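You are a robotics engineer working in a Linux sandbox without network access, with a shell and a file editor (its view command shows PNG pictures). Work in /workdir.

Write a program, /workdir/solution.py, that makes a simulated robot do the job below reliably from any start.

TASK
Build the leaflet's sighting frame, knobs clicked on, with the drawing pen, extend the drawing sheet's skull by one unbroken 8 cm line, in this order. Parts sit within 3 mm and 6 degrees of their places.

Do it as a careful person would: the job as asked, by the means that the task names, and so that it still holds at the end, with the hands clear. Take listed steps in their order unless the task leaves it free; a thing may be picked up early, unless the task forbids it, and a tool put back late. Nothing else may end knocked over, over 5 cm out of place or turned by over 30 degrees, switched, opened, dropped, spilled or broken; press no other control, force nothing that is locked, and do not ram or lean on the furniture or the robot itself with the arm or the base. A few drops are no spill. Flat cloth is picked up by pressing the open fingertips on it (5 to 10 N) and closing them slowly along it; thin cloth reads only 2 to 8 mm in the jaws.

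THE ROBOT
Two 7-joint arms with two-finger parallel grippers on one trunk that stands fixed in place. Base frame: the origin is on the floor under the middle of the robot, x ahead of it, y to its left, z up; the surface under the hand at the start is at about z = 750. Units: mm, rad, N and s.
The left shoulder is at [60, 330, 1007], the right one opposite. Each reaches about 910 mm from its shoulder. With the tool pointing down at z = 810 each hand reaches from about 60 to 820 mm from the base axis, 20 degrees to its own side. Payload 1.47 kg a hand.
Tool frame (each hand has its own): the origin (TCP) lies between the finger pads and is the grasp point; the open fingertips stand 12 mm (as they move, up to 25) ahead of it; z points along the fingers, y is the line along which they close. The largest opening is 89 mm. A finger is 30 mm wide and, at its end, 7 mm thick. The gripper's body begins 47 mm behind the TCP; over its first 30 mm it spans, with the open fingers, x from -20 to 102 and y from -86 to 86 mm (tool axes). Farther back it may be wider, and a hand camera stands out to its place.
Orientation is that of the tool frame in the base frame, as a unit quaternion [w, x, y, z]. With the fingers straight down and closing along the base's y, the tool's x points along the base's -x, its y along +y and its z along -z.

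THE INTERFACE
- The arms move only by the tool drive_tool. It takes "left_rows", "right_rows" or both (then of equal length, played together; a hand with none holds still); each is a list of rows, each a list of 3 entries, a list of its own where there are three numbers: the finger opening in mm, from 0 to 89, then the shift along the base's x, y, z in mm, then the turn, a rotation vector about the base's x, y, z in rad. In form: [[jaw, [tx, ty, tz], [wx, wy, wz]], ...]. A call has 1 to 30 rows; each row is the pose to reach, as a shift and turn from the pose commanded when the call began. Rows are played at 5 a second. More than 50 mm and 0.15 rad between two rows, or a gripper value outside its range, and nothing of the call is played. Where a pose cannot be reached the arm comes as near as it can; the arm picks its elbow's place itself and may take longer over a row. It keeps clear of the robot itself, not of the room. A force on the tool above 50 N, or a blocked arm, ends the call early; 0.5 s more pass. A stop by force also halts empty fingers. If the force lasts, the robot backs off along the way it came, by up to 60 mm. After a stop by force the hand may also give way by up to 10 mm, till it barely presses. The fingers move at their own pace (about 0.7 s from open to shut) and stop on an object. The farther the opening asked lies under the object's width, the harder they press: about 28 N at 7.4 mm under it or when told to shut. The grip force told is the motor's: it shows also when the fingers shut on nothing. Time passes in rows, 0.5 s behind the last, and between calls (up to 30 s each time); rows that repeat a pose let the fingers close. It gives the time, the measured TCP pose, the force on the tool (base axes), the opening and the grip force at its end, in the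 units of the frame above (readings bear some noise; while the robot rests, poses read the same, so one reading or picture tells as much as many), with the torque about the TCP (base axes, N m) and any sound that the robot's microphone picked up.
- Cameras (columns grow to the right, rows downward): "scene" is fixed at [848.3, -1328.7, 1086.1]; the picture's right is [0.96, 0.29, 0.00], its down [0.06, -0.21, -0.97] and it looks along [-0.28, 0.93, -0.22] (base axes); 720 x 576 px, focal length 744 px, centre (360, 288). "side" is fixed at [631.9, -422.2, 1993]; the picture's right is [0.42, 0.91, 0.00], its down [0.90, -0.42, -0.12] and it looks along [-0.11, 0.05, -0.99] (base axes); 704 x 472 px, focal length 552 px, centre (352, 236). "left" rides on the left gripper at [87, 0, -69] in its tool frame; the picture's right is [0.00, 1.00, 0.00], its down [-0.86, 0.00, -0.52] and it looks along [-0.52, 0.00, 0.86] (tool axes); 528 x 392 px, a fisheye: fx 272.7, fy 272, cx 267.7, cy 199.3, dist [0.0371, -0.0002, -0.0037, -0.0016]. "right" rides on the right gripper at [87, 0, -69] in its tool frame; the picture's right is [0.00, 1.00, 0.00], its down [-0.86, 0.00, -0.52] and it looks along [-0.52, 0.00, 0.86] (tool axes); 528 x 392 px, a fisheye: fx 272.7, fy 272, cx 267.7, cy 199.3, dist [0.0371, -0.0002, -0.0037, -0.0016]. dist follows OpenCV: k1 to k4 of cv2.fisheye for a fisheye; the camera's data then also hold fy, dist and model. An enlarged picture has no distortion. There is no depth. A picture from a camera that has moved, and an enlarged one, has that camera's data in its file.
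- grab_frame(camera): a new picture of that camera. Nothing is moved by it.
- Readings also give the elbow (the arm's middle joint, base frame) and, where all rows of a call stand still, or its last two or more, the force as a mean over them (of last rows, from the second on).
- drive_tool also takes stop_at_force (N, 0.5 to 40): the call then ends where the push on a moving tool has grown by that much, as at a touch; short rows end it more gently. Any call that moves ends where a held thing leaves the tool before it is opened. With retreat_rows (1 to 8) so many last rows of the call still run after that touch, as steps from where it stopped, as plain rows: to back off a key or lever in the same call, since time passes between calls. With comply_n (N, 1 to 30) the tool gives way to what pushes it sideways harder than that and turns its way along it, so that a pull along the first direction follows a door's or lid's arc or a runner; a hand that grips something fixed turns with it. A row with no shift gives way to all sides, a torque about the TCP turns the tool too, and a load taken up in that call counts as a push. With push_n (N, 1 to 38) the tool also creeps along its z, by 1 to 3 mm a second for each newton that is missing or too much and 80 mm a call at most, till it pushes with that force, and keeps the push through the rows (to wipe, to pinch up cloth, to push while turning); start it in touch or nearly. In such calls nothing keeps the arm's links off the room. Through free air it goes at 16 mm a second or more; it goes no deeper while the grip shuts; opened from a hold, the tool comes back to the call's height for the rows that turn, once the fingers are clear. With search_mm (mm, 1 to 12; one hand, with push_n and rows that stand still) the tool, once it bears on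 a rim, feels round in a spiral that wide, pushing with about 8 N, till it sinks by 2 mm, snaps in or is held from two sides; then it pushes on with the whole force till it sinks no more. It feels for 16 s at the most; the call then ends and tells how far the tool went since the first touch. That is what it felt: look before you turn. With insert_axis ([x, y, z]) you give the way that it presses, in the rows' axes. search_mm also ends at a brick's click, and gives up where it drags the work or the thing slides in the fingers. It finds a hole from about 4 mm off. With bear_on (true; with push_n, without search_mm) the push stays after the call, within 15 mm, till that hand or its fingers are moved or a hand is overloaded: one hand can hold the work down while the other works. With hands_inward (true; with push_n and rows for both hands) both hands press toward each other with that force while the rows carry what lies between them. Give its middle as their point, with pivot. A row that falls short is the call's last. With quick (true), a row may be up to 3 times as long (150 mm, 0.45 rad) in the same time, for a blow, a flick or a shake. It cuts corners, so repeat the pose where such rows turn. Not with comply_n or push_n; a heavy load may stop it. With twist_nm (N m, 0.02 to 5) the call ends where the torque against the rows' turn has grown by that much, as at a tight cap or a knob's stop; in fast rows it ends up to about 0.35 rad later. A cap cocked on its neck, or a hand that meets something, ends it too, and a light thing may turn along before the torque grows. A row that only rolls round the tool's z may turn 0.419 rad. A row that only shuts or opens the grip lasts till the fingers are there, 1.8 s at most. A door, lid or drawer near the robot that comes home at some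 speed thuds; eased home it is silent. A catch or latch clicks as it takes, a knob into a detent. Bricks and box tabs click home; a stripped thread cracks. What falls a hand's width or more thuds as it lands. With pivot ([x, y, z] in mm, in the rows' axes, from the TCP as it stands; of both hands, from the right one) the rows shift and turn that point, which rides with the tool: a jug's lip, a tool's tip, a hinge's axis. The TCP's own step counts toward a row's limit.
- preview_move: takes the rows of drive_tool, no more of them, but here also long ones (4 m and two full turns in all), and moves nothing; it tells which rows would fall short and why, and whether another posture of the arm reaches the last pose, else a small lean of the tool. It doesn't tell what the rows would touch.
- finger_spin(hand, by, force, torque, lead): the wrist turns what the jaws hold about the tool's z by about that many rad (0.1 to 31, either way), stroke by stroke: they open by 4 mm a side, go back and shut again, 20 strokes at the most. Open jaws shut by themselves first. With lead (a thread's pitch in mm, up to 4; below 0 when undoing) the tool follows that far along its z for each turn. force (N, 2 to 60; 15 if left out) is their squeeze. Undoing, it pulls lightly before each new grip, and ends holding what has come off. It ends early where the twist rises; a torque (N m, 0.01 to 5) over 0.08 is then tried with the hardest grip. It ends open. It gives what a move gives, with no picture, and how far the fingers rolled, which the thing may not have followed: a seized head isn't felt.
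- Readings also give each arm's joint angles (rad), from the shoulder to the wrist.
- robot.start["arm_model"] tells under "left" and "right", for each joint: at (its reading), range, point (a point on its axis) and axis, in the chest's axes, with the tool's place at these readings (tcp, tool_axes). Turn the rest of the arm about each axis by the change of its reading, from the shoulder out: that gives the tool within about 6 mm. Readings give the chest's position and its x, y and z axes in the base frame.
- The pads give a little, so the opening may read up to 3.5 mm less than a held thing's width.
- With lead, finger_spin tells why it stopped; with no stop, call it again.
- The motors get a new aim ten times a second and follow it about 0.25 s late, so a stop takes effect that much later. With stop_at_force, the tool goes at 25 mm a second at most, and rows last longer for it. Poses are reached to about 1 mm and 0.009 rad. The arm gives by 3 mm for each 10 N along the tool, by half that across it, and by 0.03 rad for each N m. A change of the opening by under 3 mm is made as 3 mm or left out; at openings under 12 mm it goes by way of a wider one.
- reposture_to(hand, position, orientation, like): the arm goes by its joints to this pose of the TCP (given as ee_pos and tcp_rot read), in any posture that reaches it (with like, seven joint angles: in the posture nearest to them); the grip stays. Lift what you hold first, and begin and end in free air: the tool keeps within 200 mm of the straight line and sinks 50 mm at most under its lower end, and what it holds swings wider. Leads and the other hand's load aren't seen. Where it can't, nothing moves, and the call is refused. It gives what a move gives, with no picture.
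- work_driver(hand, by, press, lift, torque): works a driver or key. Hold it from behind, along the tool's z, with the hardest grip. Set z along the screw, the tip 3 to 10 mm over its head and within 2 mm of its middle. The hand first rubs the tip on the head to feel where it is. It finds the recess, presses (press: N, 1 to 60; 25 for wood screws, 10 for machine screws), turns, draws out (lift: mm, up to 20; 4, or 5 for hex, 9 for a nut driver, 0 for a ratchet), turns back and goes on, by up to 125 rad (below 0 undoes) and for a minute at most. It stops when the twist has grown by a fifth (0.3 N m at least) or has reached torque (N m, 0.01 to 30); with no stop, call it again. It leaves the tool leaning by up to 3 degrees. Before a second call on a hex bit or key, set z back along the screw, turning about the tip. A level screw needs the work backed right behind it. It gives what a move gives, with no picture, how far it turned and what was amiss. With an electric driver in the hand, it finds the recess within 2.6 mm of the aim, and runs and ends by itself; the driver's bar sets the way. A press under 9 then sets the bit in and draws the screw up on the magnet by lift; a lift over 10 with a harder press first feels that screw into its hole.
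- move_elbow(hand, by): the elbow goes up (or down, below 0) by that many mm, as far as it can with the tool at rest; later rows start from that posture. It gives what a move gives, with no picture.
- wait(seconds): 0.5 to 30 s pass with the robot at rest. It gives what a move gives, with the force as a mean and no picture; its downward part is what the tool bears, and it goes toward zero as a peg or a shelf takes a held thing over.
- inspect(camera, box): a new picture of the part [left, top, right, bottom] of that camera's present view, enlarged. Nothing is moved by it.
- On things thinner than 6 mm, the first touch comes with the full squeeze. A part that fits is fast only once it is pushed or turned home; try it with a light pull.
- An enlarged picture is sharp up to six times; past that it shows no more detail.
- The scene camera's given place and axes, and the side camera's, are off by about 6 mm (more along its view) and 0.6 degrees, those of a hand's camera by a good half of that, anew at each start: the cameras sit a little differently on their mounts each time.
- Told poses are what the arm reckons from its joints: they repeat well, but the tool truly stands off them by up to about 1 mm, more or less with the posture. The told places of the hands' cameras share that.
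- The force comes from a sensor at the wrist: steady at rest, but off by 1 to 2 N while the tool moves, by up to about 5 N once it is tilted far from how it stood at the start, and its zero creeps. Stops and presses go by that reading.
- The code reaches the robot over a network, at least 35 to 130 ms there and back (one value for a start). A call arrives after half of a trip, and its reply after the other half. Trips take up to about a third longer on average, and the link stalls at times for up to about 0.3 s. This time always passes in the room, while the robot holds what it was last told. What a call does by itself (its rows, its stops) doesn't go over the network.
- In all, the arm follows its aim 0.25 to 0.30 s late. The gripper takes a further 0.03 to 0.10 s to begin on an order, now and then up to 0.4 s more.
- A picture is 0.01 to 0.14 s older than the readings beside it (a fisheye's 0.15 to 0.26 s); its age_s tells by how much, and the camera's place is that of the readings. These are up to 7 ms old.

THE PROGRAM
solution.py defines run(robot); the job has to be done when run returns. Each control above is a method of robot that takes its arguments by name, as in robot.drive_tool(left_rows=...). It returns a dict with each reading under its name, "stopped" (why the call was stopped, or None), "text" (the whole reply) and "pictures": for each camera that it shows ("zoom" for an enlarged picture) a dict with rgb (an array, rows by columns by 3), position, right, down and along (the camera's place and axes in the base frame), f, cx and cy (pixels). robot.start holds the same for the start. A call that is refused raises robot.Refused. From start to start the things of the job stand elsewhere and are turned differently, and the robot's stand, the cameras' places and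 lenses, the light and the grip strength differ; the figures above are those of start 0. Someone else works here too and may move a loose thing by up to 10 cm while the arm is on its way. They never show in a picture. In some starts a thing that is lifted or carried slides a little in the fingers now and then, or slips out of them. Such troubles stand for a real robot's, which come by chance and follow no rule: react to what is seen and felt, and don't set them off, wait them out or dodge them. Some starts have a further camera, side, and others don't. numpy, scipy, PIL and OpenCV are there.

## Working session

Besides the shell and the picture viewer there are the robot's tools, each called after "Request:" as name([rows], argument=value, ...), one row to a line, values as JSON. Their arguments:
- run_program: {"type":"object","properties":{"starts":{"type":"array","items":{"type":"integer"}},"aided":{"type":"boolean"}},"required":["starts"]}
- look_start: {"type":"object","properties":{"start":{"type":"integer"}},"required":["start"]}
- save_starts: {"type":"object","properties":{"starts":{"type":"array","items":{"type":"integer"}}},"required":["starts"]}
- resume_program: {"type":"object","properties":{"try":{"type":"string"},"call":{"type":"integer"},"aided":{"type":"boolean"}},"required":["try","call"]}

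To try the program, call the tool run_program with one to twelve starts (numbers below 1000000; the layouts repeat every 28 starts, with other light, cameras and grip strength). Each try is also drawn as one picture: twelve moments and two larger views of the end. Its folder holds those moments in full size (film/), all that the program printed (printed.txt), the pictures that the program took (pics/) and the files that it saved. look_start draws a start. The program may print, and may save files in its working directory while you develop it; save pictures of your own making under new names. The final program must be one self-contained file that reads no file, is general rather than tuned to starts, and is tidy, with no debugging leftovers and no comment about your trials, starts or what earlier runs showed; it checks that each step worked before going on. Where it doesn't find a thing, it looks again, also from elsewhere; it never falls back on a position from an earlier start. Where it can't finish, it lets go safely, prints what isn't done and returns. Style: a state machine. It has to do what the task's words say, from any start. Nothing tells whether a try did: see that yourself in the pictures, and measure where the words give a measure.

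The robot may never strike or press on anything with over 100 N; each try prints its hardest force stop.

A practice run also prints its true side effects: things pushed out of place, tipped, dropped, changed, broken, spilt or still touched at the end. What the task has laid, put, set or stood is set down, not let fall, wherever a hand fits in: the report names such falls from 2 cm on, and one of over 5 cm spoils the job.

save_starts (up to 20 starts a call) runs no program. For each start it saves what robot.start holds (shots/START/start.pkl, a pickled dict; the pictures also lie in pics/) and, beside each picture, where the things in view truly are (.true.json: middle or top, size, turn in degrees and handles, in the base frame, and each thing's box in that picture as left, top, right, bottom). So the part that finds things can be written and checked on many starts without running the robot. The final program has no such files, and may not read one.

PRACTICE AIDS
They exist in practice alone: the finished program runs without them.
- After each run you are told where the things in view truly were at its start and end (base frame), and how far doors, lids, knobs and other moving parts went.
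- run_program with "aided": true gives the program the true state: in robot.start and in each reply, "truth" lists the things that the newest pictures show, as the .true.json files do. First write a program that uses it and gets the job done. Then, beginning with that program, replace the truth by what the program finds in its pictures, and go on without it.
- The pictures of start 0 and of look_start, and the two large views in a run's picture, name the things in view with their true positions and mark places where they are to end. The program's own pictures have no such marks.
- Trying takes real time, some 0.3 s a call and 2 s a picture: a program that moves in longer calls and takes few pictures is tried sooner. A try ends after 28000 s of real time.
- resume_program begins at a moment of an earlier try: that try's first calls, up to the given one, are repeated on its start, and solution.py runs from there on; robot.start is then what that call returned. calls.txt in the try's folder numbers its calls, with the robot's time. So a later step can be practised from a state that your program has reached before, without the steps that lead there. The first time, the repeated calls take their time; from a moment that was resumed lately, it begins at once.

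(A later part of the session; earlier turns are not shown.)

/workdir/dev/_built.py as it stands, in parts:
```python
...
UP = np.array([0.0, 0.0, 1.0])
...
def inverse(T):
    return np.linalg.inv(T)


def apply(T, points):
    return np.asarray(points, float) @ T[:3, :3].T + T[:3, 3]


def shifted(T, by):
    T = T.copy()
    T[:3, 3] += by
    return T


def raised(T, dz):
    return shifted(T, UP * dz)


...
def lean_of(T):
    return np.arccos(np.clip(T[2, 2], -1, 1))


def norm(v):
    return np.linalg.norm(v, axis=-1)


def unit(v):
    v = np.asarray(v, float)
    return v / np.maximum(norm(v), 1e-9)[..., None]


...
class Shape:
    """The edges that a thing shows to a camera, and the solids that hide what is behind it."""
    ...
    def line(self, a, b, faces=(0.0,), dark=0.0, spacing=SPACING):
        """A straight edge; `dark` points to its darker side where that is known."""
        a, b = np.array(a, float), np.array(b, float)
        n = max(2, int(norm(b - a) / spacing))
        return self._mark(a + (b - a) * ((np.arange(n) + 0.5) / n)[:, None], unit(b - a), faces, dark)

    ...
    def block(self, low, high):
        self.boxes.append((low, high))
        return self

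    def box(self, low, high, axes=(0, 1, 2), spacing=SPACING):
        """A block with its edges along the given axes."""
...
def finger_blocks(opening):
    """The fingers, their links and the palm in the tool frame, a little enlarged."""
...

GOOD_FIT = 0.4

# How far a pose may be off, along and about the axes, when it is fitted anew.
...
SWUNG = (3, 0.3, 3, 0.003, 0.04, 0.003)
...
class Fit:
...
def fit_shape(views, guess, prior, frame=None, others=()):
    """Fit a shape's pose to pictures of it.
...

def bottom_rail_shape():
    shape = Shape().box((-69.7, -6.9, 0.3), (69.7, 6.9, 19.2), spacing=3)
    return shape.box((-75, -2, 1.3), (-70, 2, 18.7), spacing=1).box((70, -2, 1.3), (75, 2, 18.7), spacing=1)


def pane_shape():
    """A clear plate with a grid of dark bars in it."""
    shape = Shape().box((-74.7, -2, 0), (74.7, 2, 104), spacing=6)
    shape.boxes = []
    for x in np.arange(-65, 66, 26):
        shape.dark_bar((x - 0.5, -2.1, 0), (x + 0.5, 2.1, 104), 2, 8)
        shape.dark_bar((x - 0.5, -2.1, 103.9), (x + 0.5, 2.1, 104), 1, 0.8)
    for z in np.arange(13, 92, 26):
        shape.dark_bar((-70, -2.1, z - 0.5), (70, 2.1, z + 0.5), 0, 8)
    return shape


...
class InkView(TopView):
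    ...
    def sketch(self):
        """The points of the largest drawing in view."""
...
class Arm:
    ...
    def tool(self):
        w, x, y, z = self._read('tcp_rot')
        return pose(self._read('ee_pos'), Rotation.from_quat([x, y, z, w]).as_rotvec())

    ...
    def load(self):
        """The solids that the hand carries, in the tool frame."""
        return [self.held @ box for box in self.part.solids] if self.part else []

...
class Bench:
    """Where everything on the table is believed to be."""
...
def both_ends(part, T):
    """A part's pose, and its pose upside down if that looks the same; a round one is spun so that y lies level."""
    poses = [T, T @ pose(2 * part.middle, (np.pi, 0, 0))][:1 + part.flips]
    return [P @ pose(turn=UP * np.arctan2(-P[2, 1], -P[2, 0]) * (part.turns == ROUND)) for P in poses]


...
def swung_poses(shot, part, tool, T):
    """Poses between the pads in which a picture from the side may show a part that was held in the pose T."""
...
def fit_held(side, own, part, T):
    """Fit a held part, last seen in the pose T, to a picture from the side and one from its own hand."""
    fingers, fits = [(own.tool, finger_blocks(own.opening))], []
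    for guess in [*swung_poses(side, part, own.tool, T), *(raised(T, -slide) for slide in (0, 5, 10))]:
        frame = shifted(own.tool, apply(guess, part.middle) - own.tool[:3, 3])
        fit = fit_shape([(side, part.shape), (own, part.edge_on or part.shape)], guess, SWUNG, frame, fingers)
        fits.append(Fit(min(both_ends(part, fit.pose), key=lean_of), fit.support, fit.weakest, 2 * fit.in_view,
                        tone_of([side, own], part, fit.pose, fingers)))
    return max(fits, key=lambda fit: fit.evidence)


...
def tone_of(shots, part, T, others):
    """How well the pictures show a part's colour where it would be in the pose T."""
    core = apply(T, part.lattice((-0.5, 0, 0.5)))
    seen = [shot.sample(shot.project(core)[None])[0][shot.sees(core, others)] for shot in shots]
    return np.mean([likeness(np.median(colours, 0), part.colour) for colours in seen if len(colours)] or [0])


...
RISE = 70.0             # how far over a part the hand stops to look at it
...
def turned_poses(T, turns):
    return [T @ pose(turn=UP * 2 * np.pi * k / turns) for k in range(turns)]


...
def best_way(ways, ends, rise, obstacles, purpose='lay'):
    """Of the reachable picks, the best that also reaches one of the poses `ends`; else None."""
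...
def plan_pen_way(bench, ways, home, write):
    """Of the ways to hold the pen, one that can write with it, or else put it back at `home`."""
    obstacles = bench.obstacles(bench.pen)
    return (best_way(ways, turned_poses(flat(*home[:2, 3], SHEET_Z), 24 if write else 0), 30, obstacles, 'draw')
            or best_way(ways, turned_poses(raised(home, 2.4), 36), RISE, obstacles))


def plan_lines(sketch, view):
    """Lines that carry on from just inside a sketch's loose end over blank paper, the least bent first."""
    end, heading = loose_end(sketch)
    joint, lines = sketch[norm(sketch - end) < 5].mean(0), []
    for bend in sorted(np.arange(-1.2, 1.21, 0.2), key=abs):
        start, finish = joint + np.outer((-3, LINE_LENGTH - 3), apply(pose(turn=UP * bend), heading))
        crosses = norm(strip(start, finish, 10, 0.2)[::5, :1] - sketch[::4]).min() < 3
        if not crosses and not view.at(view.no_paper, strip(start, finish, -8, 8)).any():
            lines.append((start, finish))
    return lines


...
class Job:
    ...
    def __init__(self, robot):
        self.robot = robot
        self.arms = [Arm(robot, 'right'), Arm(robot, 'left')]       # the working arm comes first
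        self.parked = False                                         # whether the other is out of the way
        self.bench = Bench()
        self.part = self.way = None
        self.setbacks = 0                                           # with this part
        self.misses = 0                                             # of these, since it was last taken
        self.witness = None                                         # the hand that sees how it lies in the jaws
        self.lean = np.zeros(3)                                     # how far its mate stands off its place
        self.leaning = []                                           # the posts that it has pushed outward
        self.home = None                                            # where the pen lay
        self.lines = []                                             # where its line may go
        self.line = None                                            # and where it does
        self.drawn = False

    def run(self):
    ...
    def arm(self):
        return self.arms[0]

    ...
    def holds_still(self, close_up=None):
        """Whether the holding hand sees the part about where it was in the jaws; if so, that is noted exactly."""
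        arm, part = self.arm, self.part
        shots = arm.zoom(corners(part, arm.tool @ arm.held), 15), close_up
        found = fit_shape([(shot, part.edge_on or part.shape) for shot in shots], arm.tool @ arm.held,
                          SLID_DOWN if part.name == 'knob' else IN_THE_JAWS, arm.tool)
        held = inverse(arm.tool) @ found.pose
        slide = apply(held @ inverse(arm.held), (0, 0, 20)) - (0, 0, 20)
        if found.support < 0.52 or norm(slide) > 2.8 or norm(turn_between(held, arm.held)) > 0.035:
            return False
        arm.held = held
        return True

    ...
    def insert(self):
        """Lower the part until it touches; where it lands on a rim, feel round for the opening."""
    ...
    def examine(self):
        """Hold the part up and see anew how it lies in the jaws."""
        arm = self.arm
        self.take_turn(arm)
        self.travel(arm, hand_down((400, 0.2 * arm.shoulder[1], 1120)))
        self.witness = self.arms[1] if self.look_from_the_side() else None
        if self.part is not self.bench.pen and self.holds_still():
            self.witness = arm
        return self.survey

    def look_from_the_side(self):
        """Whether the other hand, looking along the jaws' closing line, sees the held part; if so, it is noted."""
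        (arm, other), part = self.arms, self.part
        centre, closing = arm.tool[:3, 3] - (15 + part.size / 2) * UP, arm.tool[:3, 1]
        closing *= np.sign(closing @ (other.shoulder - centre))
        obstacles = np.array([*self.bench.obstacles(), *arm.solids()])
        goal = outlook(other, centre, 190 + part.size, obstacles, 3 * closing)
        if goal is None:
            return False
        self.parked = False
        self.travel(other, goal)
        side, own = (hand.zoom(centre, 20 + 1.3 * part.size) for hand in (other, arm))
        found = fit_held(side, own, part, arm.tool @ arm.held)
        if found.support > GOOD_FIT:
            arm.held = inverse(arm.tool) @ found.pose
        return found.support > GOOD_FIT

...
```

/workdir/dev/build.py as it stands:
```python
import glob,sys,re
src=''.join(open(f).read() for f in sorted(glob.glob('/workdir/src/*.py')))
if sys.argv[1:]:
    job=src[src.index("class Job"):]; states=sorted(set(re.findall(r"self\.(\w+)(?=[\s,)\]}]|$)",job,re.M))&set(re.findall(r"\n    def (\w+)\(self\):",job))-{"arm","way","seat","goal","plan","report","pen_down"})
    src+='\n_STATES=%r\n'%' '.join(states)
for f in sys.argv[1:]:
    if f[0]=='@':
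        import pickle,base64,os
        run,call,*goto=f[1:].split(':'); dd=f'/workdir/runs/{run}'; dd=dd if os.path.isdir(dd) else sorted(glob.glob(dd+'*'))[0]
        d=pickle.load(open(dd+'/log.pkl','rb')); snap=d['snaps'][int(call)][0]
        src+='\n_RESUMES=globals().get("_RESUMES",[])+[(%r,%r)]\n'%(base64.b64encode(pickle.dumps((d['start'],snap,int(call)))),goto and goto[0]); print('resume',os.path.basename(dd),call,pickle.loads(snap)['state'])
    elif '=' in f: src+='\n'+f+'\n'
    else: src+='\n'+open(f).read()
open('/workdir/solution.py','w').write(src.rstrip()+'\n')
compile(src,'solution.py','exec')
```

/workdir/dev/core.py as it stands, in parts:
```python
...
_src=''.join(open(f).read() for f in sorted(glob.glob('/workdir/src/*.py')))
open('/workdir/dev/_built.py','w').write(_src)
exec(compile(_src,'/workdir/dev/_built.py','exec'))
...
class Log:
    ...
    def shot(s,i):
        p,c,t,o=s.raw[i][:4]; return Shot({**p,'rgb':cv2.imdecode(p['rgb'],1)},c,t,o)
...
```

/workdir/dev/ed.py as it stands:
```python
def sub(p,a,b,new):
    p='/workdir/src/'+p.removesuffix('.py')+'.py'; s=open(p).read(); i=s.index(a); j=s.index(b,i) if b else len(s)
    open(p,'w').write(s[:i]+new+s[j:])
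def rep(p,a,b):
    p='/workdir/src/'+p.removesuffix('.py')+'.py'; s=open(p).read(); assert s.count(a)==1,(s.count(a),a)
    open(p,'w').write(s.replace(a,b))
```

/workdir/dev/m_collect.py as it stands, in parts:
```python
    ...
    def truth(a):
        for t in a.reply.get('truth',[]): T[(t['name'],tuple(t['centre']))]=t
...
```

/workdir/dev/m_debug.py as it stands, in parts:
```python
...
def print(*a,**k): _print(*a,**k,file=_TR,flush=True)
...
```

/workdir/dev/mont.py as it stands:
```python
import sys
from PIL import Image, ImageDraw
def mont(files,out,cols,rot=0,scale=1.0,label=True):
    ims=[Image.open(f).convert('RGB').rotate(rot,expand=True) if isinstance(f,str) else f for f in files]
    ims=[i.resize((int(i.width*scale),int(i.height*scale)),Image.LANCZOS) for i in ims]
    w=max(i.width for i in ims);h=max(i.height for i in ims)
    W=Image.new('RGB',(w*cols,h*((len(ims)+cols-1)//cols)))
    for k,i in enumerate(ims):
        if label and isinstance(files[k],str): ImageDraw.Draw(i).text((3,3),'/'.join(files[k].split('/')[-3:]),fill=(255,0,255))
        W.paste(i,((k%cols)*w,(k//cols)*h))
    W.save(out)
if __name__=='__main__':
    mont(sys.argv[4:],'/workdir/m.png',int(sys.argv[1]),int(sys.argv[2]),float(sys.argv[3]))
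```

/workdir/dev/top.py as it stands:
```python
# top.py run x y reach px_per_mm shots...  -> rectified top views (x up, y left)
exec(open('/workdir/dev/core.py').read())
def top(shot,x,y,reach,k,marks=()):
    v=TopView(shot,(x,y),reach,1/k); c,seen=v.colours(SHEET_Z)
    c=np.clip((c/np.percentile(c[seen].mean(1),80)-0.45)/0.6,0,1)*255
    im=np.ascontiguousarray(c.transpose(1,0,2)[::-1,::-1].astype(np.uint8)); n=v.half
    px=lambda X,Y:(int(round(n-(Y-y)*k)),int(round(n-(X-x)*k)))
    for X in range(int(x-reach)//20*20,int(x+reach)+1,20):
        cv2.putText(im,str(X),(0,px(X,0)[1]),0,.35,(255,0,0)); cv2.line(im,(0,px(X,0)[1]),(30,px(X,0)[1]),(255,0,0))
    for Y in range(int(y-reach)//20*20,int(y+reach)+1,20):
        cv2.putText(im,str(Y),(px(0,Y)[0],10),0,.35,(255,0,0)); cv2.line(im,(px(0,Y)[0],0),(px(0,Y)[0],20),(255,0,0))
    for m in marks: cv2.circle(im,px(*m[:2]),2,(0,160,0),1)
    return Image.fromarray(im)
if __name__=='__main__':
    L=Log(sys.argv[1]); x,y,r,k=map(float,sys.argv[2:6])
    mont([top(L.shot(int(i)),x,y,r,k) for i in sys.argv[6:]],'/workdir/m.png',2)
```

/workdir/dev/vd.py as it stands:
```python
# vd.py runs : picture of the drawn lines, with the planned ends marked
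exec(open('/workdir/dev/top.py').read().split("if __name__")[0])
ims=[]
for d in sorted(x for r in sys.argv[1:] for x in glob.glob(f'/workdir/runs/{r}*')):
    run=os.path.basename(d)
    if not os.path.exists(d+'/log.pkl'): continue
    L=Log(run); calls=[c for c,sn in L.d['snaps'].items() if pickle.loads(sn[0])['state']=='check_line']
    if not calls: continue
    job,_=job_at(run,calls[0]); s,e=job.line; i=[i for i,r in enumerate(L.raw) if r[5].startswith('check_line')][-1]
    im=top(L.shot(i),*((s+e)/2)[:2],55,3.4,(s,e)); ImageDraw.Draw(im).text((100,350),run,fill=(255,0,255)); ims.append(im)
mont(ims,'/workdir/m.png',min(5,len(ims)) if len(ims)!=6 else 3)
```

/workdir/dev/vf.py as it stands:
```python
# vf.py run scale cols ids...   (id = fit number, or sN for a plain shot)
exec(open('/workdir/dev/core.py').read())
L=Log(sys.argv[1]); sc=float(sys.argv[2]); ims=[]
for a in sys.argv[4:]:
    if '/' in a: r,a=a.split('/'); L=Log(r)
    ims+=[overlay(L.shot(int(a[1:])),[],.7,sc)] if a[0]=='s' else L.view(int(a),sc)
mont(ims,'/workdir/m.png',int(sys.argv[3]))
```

View /workdir/m.png

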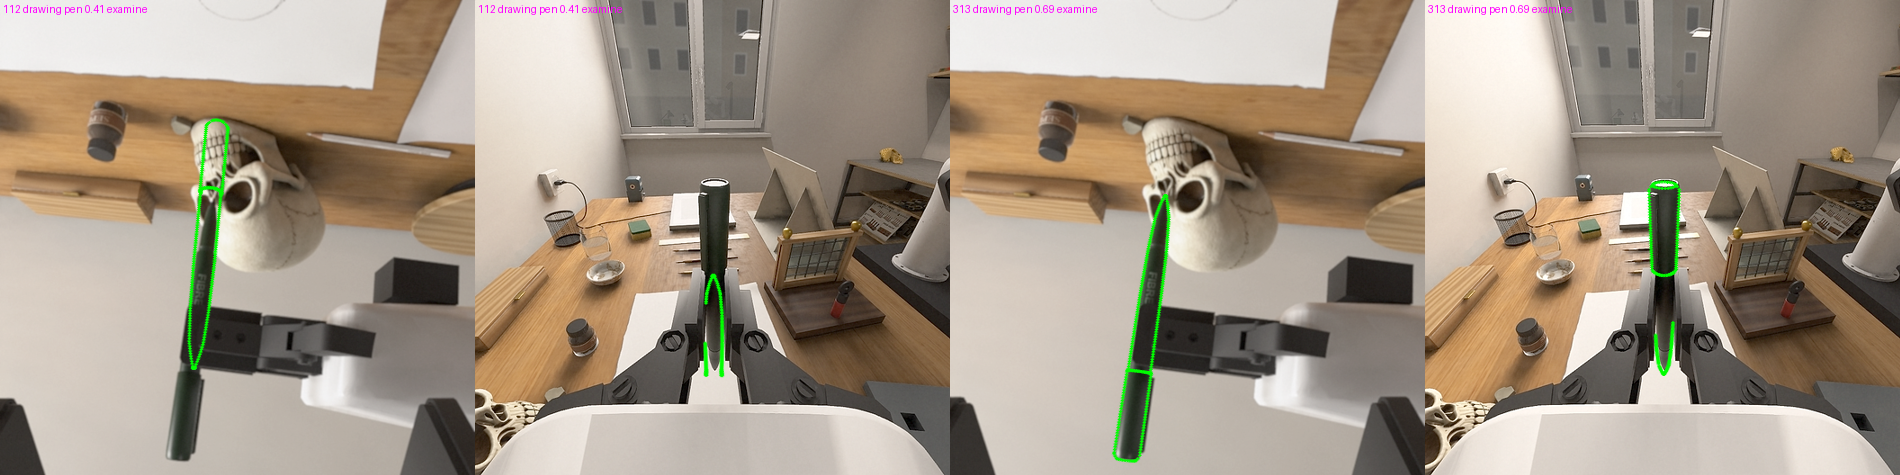

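```bash
cd /workdir && export OMP_NUM_THREADS=1 OPENBLAS_NUM_THREADS=1; cat > /tmp/ed3.py <<'EOF'
import sys; sys.path.insert(0,'/workdir/dev')
from ed import *
sub('d_parts','''def bottom_rail_shape():''','''def pane_shape''','''def bottom_rail_shape():
    """A bar with a tongue at either end, which is bevelled above and below."""
    shape = Shape().box((-69.7, -6.9, 0.4), (69.7, 6.9, 19.6), spacing=3).block((-75, -2, 2), (75, 2, 18))
    for signs in product((1, -1), repeat=3):
        x, y, z = np.diag(signs)
        corner, crest = 75 * x + 1.97 * y + 8 * z + 10 * UP, 73.4 * x + 1.18 * y + 9.9 * z + 10 * UP
        for a, b, faces in ((corner, corner - 8 * z, [x, y]), (corner, corner - 2 * y, [x, x + z]),
                            (corner, corner - 5 * x, [y, 2 * y + z]), (corner, crest, [x + z, 2 * y + z]),
                            (crest, crest - 1.2 * y, [x + z, z]), (crest, crest - 3.4 * x, [2 * y + z, z])):
            shape.line(a, b, unit(faces), spacing=1)
    return shape


''')
EOF
python /tmp/ed3.py; cat > dev/evx.py <<'EOF'
# all candidates of the side looks, with their error
exec(open('/workdir/dev/core.py').read())
out=[]; parts={p.name:p for p in Bench().parts}; k=int(sys.argv[1])
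for d in sorted(glob.glob('/workdir/runs/03[3-9]*')+glob.glob('/workdir/runs/04*'))[k::2]:
    if not os.path.exists(d+'/log.pkl'): continue
    L=Log(os.path.basename(d))
    for i,f in enumerate(L.fits):
        if f['state']!='examine': continue
        part=parts[f['name']]; side,own=(L.shot(j) for j in f['shots']); T=f['guess']; n=L.raw[f['shots'][0]][4]
        nm={'post':'grooved post','knob':'post knob'}.get(part.name,part.name)
        ts=[(abs(m-n),t) for m,t in L.truth.values() if t['name']==nm and norm(np.array(t['centre'])-own.tool[:3,3])<110 and m>=n-1]
        t=min(ts,key=lambda x:x[0])[1] if ts else None
        fingers,rows=[(own.tool,finger_blocks(own.opening))],[]
        for guess in [*swung_poses(side,part,own.tool,T),*(raised(T,-s) for s in (0,5,10))]:
            frame=shifted(own.tool,apply(guess,part.middle)-own.tool[:3,3])
            fit=fit_shape([(side,part.shape),(own,part.edge_on or part.shape)],guess,SWUNG,frame,fingers)
            P=min(both_ends(part,fit.pose),key=lean_of); c=apply(P,65*UP if part.name=='drawing pen' else part.middle)
            rows.append((fit.support,fit.weakest,2*fit.in_view,tone_of([side,own],part,fit.pose,fingers),norm(c-t['centre']) if t else -1,abs(np.degrees(lean_of(P))-min(t['tilt'],180-t['tilt'] if part.flips else 999)) if t else -1,norm(apply(P-T,part.middle)),np.arccos(np.clip(abs(P[:3,2]@T[:3,2]) if part.flips else P[:3,2]@T[:3,2],-1,1))))
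        out.append((os.path.basename(d),i,part.name,np.array(rows)))
pickle.dump(out,open(f'/tmp/evx{k}.pkl','wb'))
EOF
(python dev/evx.py 0 & python dev/evx.py 1; wait); ls -la /tmp/evx*
```

```text
-rw-r--r-- 1 agent agent 65241 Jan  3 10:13 /tmp/evx0.pkl
-rw-r--r-- 1 agent agent 69192 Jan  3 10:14 /tmp/evx1.pkl
```

```bash
cd /workdir && cat > /tmp/r.py <<'EOF'
import pickle,numpy as np
np.set_printoptions(precision=2,suppress=True,linewidth=150)
D=pickle.load(open('/tmp/evx0.pkl','rb'))+pickle.load(open('/tmp/evx1.pkl','rb'))
D=[d for d in D if d[3][0,4]>=0]; print(len(D))
def ev(A,t0=0.3,wk=1.6): return np.minimum(A[:,0],wk*A[:,1])*np.minimum(1,A[:,2]/.7)*np.minimum(1,t0+A[:,3])
rules={'now':ev,'t.6':lambda A:ev(A,.6),'t.8':lambda A:ev(A,.8),'t1':lambda A:ev(A,1),'sup':lambda A:ev(A,1,99),'sup.8':lambda A:ev(A,.8,99),'sup.6':lambda A:ev(A,.6,99),'ev+sup':lambda A:ev(A)+A[:,0],'ev+2sup':lambda A:ev(A)+2*A[:,0],'ev-far':lambda A:ev(A)-A[:,6]/300}
good=lambda A:(A[:,4]<3.5)&(A[:,5]<5)
for k,r in rules.items():
    bad=[d for d in D if not good(d[3])[r(d[3]).argmax()]]
    print(k,len(bad),'fixable',[(d[0][:3]+d[0][9:],d[1],d[2][-4:]) for d in bad if good(d[3]).any()])
for d in D:
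    A=d[3]; k=rules['ev+sup'](A).argmax()
    if not good(A)[k] or not good(A)[ev(A).argmax()]: print(d[0],d[1],d[2],A[ev(A).argmax()],'|',A[good(A)][ev(A[good(A)]).argmax()][:4] if good(A).any() else None)
EOF
python /tmp/r.py
```

```text
132
now 11 fixable [('03655', 151, ' pen'), ('04447', 163, 'knob'), ('04574', 112, ' pen'), ('04574', 152, ' pen'), ('04574', 192, ' pen'), ('04574', 233, ' pen'), ('04574', 273, ' pen')]
t.6 6 fixable [('03655', 151, ' pen'), ('04447', 163, 'knob')]
t.8 6 fixable [('03655', 151, ' pen'), ('04447', 163, 'knob')]
t1 6 fixable [('03655', 151, ' pen'), ('04447', 163, 'knob')]
sup 5 fixable [('04447', 163, 'knob')]
sup.8 5 fixable [('04447', 163, 'knob')]
sup.6 5 fixable [('04447', 163, 'knob')]
ev+sup 5 fixable [('04447', 163, 'knob')]
ev+2sup 5 fixable [('04447', 163, 'knob')]
ev-far 5 fixable [('04447', 163, 'knob')]
035_start40 297 peep sight [ 0.67  0.48  0.54  0.29 55.46  0.7   1.12  0.02] | None
036_start55 151 drawing pen [ 0.34  0.21  0.67  0.45 20.74 33.51 24.35  0.58] | [0.67 0.14 1.92 0.81]
037_start55 26 drawing pen [ 0.75  0.37  1.91  0.71 75.57 15.04  3.4   0.  ] | None
033_start41 192 sight rod [ 0.46  0.37  0.63  0.52 24.64 28.21 21.28  0.02] | None
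033_start43 40 post [  0.37   0.37   1.61   0.67  27.66 157.46  45.37   2.84] | None
044_start47 163 knob [ 0.63  0.44  0.75  0.03  3.25 67.97  3.7   0.91] | [0.37 0.23 1.04 0.06]
045_start74 112 drawing pen [  0.41   0.26   1.31   0.63  30.51 176.09  45.99   3.09] | [0.69 0.61 1.53 0.22]
045_start74 152 drawing pen [  0.44   0.32   1.31   0.7   51.12 176.1   65.64   3.09] | [0.65 0.41 1.54 0.25]
045_start74 192 drawing pen [  0.42   0.25   1.19   0.84  36.58 177.02  52.52   3.09] | [0.64 0.54 1.53 0.24]
045_start74 233 drawing pen [  0.44   0.31   1.24   0.82  32.9  177.58  48.67   3.1 ] | [0.72 0.63 1.53 0.29]
045_start74 273 drawing pen [  0.42   0.3    1.3    0.56  49.83 177.48  65.72   3.1 ] | [0.69 0.59 1.53 0.22]
```

```bash
cd /workdir && cat >> /tmp/r.py <<'EOF'
print()
far=lambda A:(A[:,4]>6)|(A[:,5]>10)
for k,r in rules.items():
    m=[r(d[3])[good(d[3])].max()/max(1e-3,r(d[3])[far(d[3])].max()) for d in D if good(d[3]).any() and far(d[3]).any()]
    print(k,np.sort(m)[:10])
print(np.sort([d[3][good(d[3])][:,0].max() for d in D if good(d[3]).any()])[:12])
EOF
python /tmp/r.py | tail -12
```

```text
now [0.62 0.81 0.88 0.92 0.94 0.97 0.99 1.08 1.1  1.11]
t.6 [0.6  0.7  1.08 1.09 1.11 1.12 1.12 1.17 1.2  1.22]
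t.8 [0.59 0.7  1.08 1.09 1.11 1.12 1.12 1.17 1.2  1.22]
t1 [0.57 0.7  1.08 1.09 1.11 1.12 1.12 1.17 1.2  1.22]
sup [0.58 1.06 1.07 1.08 1.09 1.12 1.12 1.13 1.14 1.14]
sup.8 [0.59 1.06 1.07 1.08 1.09 1.12 1.12 1.13 1.14 1.14]
sup.6 [0.59 1.02 1.04 1.06 1.07 1.08 1.09 1.1  1.12 1.12]
ev+sup [0.59 1.08 1.08 1.1  1.12 1.14 1.15 1.17 1.18 1.21]
ev+2sup [0.58 1.08 1.08 1.09 1.12 1.14 1.17 1.17 1.19 1.2 ]
ev-far [0.62 1.11 1.17 1.21 1.22 1.27 1.31 1.31 1.32 1.32]
[0.37 0.57 0.61 0.62 0.62 0.63 0.64 0.64 0.64 0.64 0.64 0.65]
```

```bash
cd /workdir && export OMP_NUM_THREADS=1; sed -i "s/^rules={.*/rules={'ev+sup':lambda A:ev(A)+A[:,0],'a':lambda A:ev(A)+A[:,0]-A[:,6]\/200,'b':lambda A:ev(A)+A[:,0]-A[:,6]\/400,'c':lambda A:ev(A,1,99)-A[:,6]\/400,'d':lambda A:ev(A,1)+A[:,0]-A[:,6]\/200}/" /tmp/r.py; python /tmp/r.py | grep -v "^0"; grep "examined#163" runs/044_start47/trace.txt; rm -f m.png; python dev/vf.py 044_start47 0.8 4 163 033_start43/40
```

```text
132
ev+sup 5 fixable [('04447', 163, 'knob')]
a 5 fixable [('04447', 163, 'knob')]
b 5 fixable [('04447', 163, 'knob')]
c 5 fixable [('04447', 163, 'knob')]
d 5 fixable [('04447', 163, 'knob')]

ev+sup [0.59 1.08 1.08 1.1  1.12 1.14 1.15 1.17 1.18 1.21]
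a [0.59 1.1  1.13 1.23 1.23 1.24 1.29 1.3  1.3  1.31]
b [0.59 1.09 1.1  1.16 1.17 1.23 1.23 1.24 1.27 1.27]
c [0.58 1.1  1.11 1.12 1.16 1.16 1.22 1.23 1.23 1.24]
d [0.57 1.1  1.12 1.23 1.24 1.28 1.29 1.29 1.3  1.34]
[0.37 0.57 0.61 0.62 0.62 0.63 0.64 0.64 0.64 0.64 0.64 0.65]
      examined#163 s=0.63 v=0.7 tone=0.03 moved=[-1.4 -0.2 3.4] swing=-0.5 at=[389.7 -65.8 1106.0] tilt=52.0 1s true [391.0, -66.0, 1103.0] tilt 120
```

View /workdir/m.png

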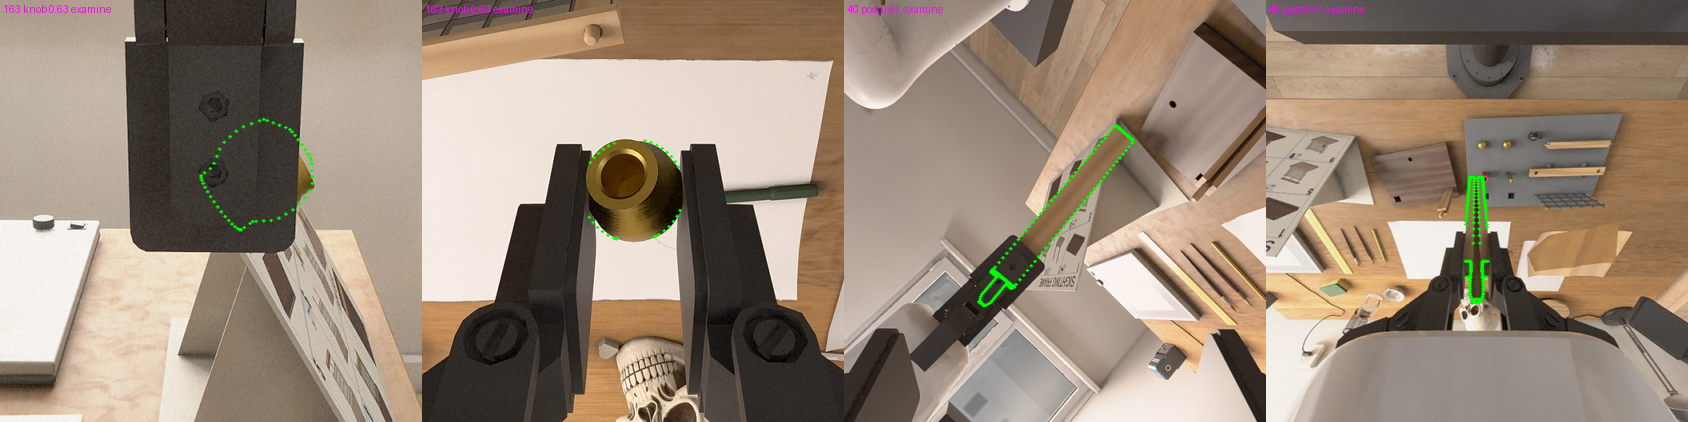

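```bash
cd /workdir && export OMP_NUM_THREADS=1; cat > /tmp/ed4.py <<'EOF'
import sys; sys.path.insert(0,'/workdir/dev')
from ed import *
rep('g_bench','''        fits.append(Fit(min(both_ends(part, fit.pose), key=lean_of), fit.support, fit.weakest, 2 * fit.in_view,
                        tone_of([side, own], part, fit.pose, fingers)))
    return max(fits, key=lambda fit: fit.evidence)''','''        fits.append(Fit(min(both_ends(part, fit.pose), key=lean_of), fit.support, fit.weakest, 2 * fit.in_view))
    return max(fits, key=lambda fit: fit.support + fit.evidence - norm(apply(fit.pose - T, part.middle)) / 200)''')
rep('c_fit','GOOD_FIT = 0.4\n','GOOD_FIT, SURE_FIT = 0.4, 0.5\n')
rep('j_job','''        if found.support > GOOD_FIT:
            arm.held = inverse(arm.tool) @ found.pose
        return found.support > GOOD_FIT''','''        if found.support > SURE_FIT:
            arm.held = inverse(arm.tool) @ found.pose
        return found.support > SURE_FIT''')
rep('j_job','found.support < 0.52 or','found.support < SURE_FIT or')
rep('j_job','''        """Hold the part up and see anew how it lies in the jaws."""''','''        """Hold the part up and see anew how it lies in the jaws.

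        The holding hand sees it end on, and may take a faint view for a slide: from the second miss on, only the
        other hand is believed.
        """''')
rep('j_job','''and self.holds_still():
            self.witness = arm''','''and self.holds_still() and self.misses < 2:
            self.witness = arm''')
rep('h_plan','''            or best_way(ways, turned_poses(raised(home, 2.4), 36), RISE, obstacles))''','''            or best_way(ways, turned_poses(raised(home, 2.4), 36), RISE, obstacles)
            or best_way(ways, turned_poses(raised(home, 6), 36), RISE, obstacles))''')
EOF
python /tmp/ed4.py; python dev/evd.py 045; rm -f m.png; python dev/vd.py 045
```

```text
045_start72 left askew -0.03  | short -2.6 aside -1.5 darkest at 3.9 -0.5 parts 1
045_start73 left askew 0.01  | short -2.0 aside -2.0 darkest at 4.4 0.1 parts 1
045_start74 left askew -0.00  | short -1.1 aside 2.8 darkest at 5.1 3.2 parts 2
045_start75 left askew -0.01  | short -1.8 aside 0.3 darkest at 3.5 0.6 parts 1
045_start76 left askew -0.02  | short -1.5 aside -2.2 darkest at 2.1 -0.6 parts 1
045_start77 right askew -0.01  | short -0.7 aside -0.1 darkest at 3.5 0.4 parts 1
045_start78 left askew 0.03  | short -1.4 aside -2.0 darkest at 1.2 -1.0 parts 1
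045_start79 left askew -0.01  | short -0.9 aside -0.5 darkest at 3.7 0.0 parts 1
045_start80 left askew -0.03  | short -1.7 aside -0.6 darkest at 3.0 0.4 parts 1
045_start82 left askew -0.01  | short -2.5 aside -1.2 darkest at 2.8 -0.7 parts 1
045_start83 left askew -0.01  | short -0.8 aside 0.3 darkest at 1.5 1.7 parts 1
```

View /workdir/m.png

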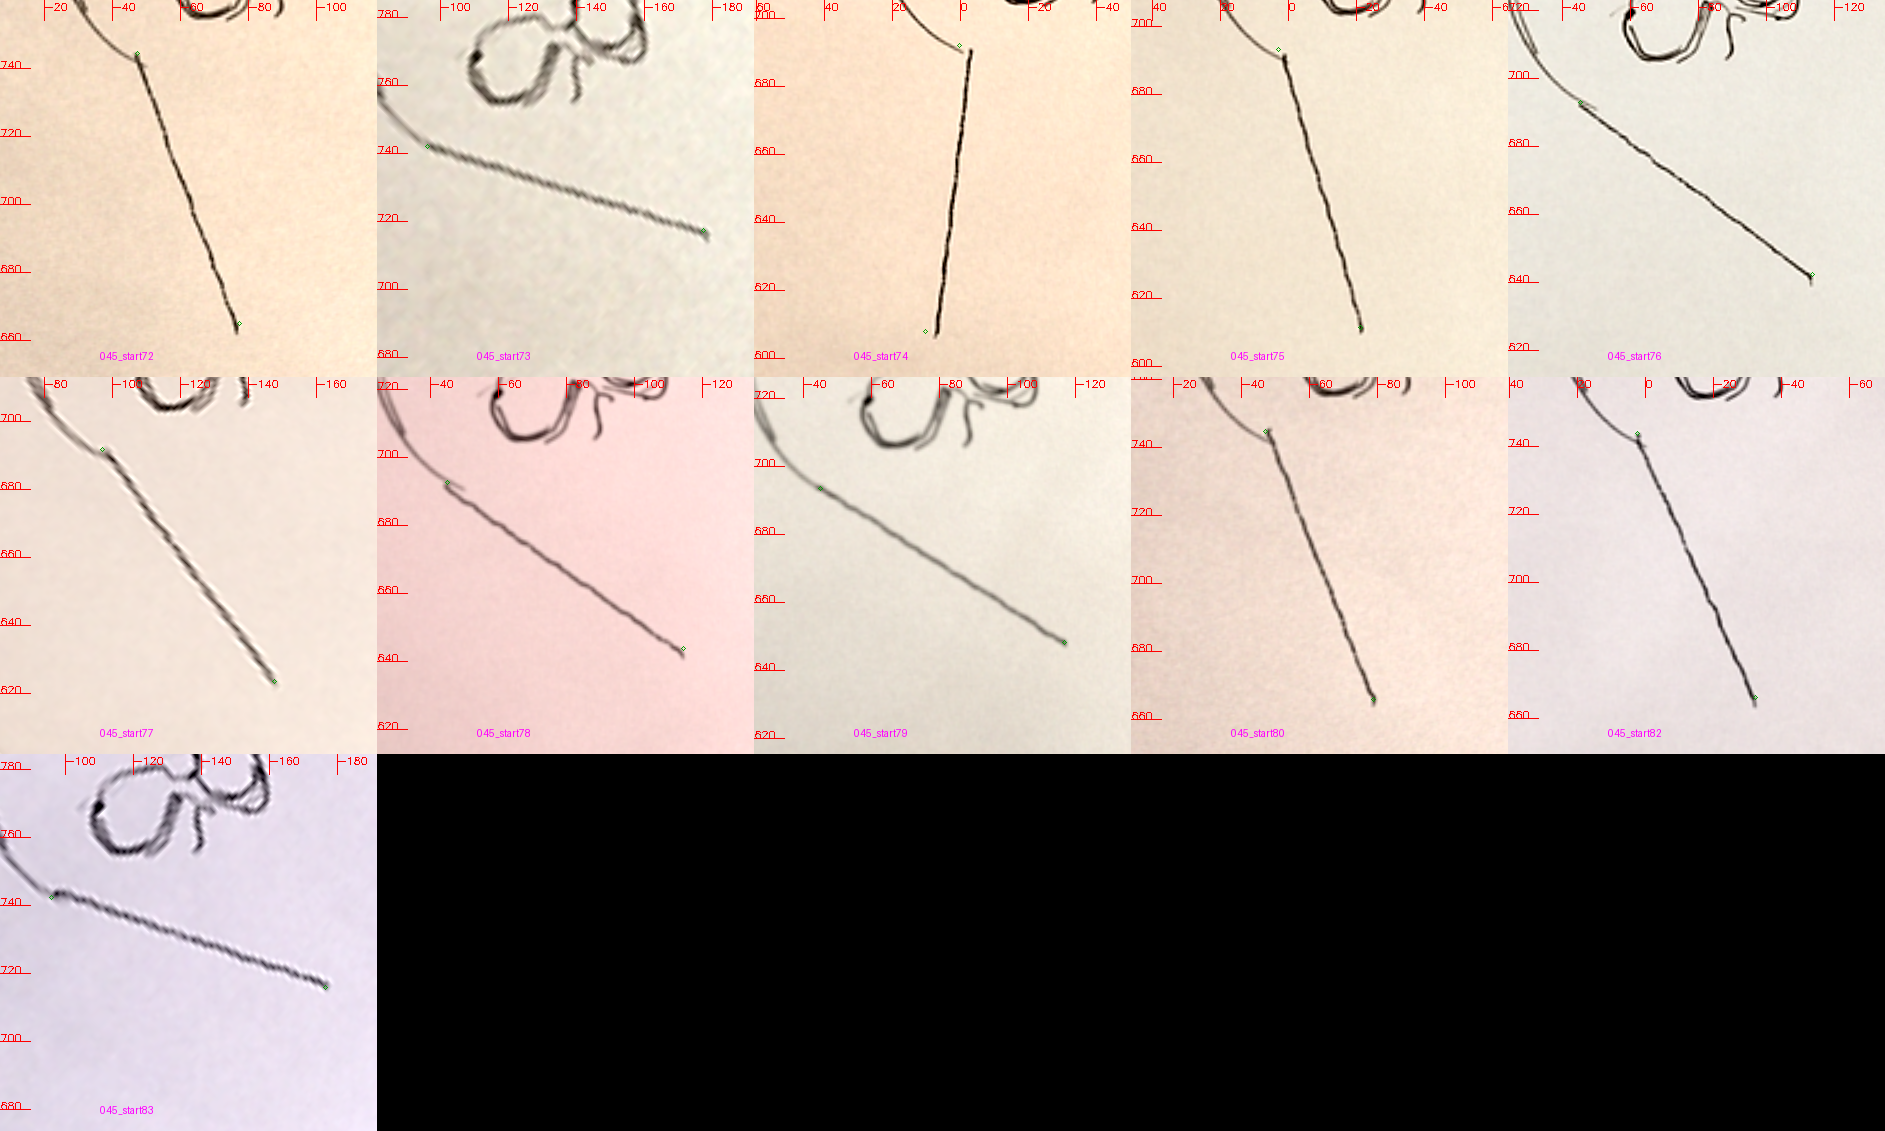

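```bash
cd /workdir && cat > /tmp/ed5.py <<'EOF'
import sys; sys.path.insert(0,'/workdir/dev')
from ed import *
rep('h_plan','''    joint, lines = sketch[norm(sketch - end) < 5].mean(0), []
    for bend in sorted(np.arange(-1.2, 1.21, 0.2), key=abs):
''','''    lines = []
    for bend in sorted(np.arange(-1.2, 1.21, 0.2), key=abs):
        joint = sketch[norm(sketch - end) < 5 + 3 * abs(bend)].mean(0)
''')
EOF
python /tmp/ed5.py; awk 'length>120{print FILENAME": "FNR": "length}' src/*.py; cp -r src old/src_046; python dev/build.py dev/m_debug.py
```

```text
(no output)
```

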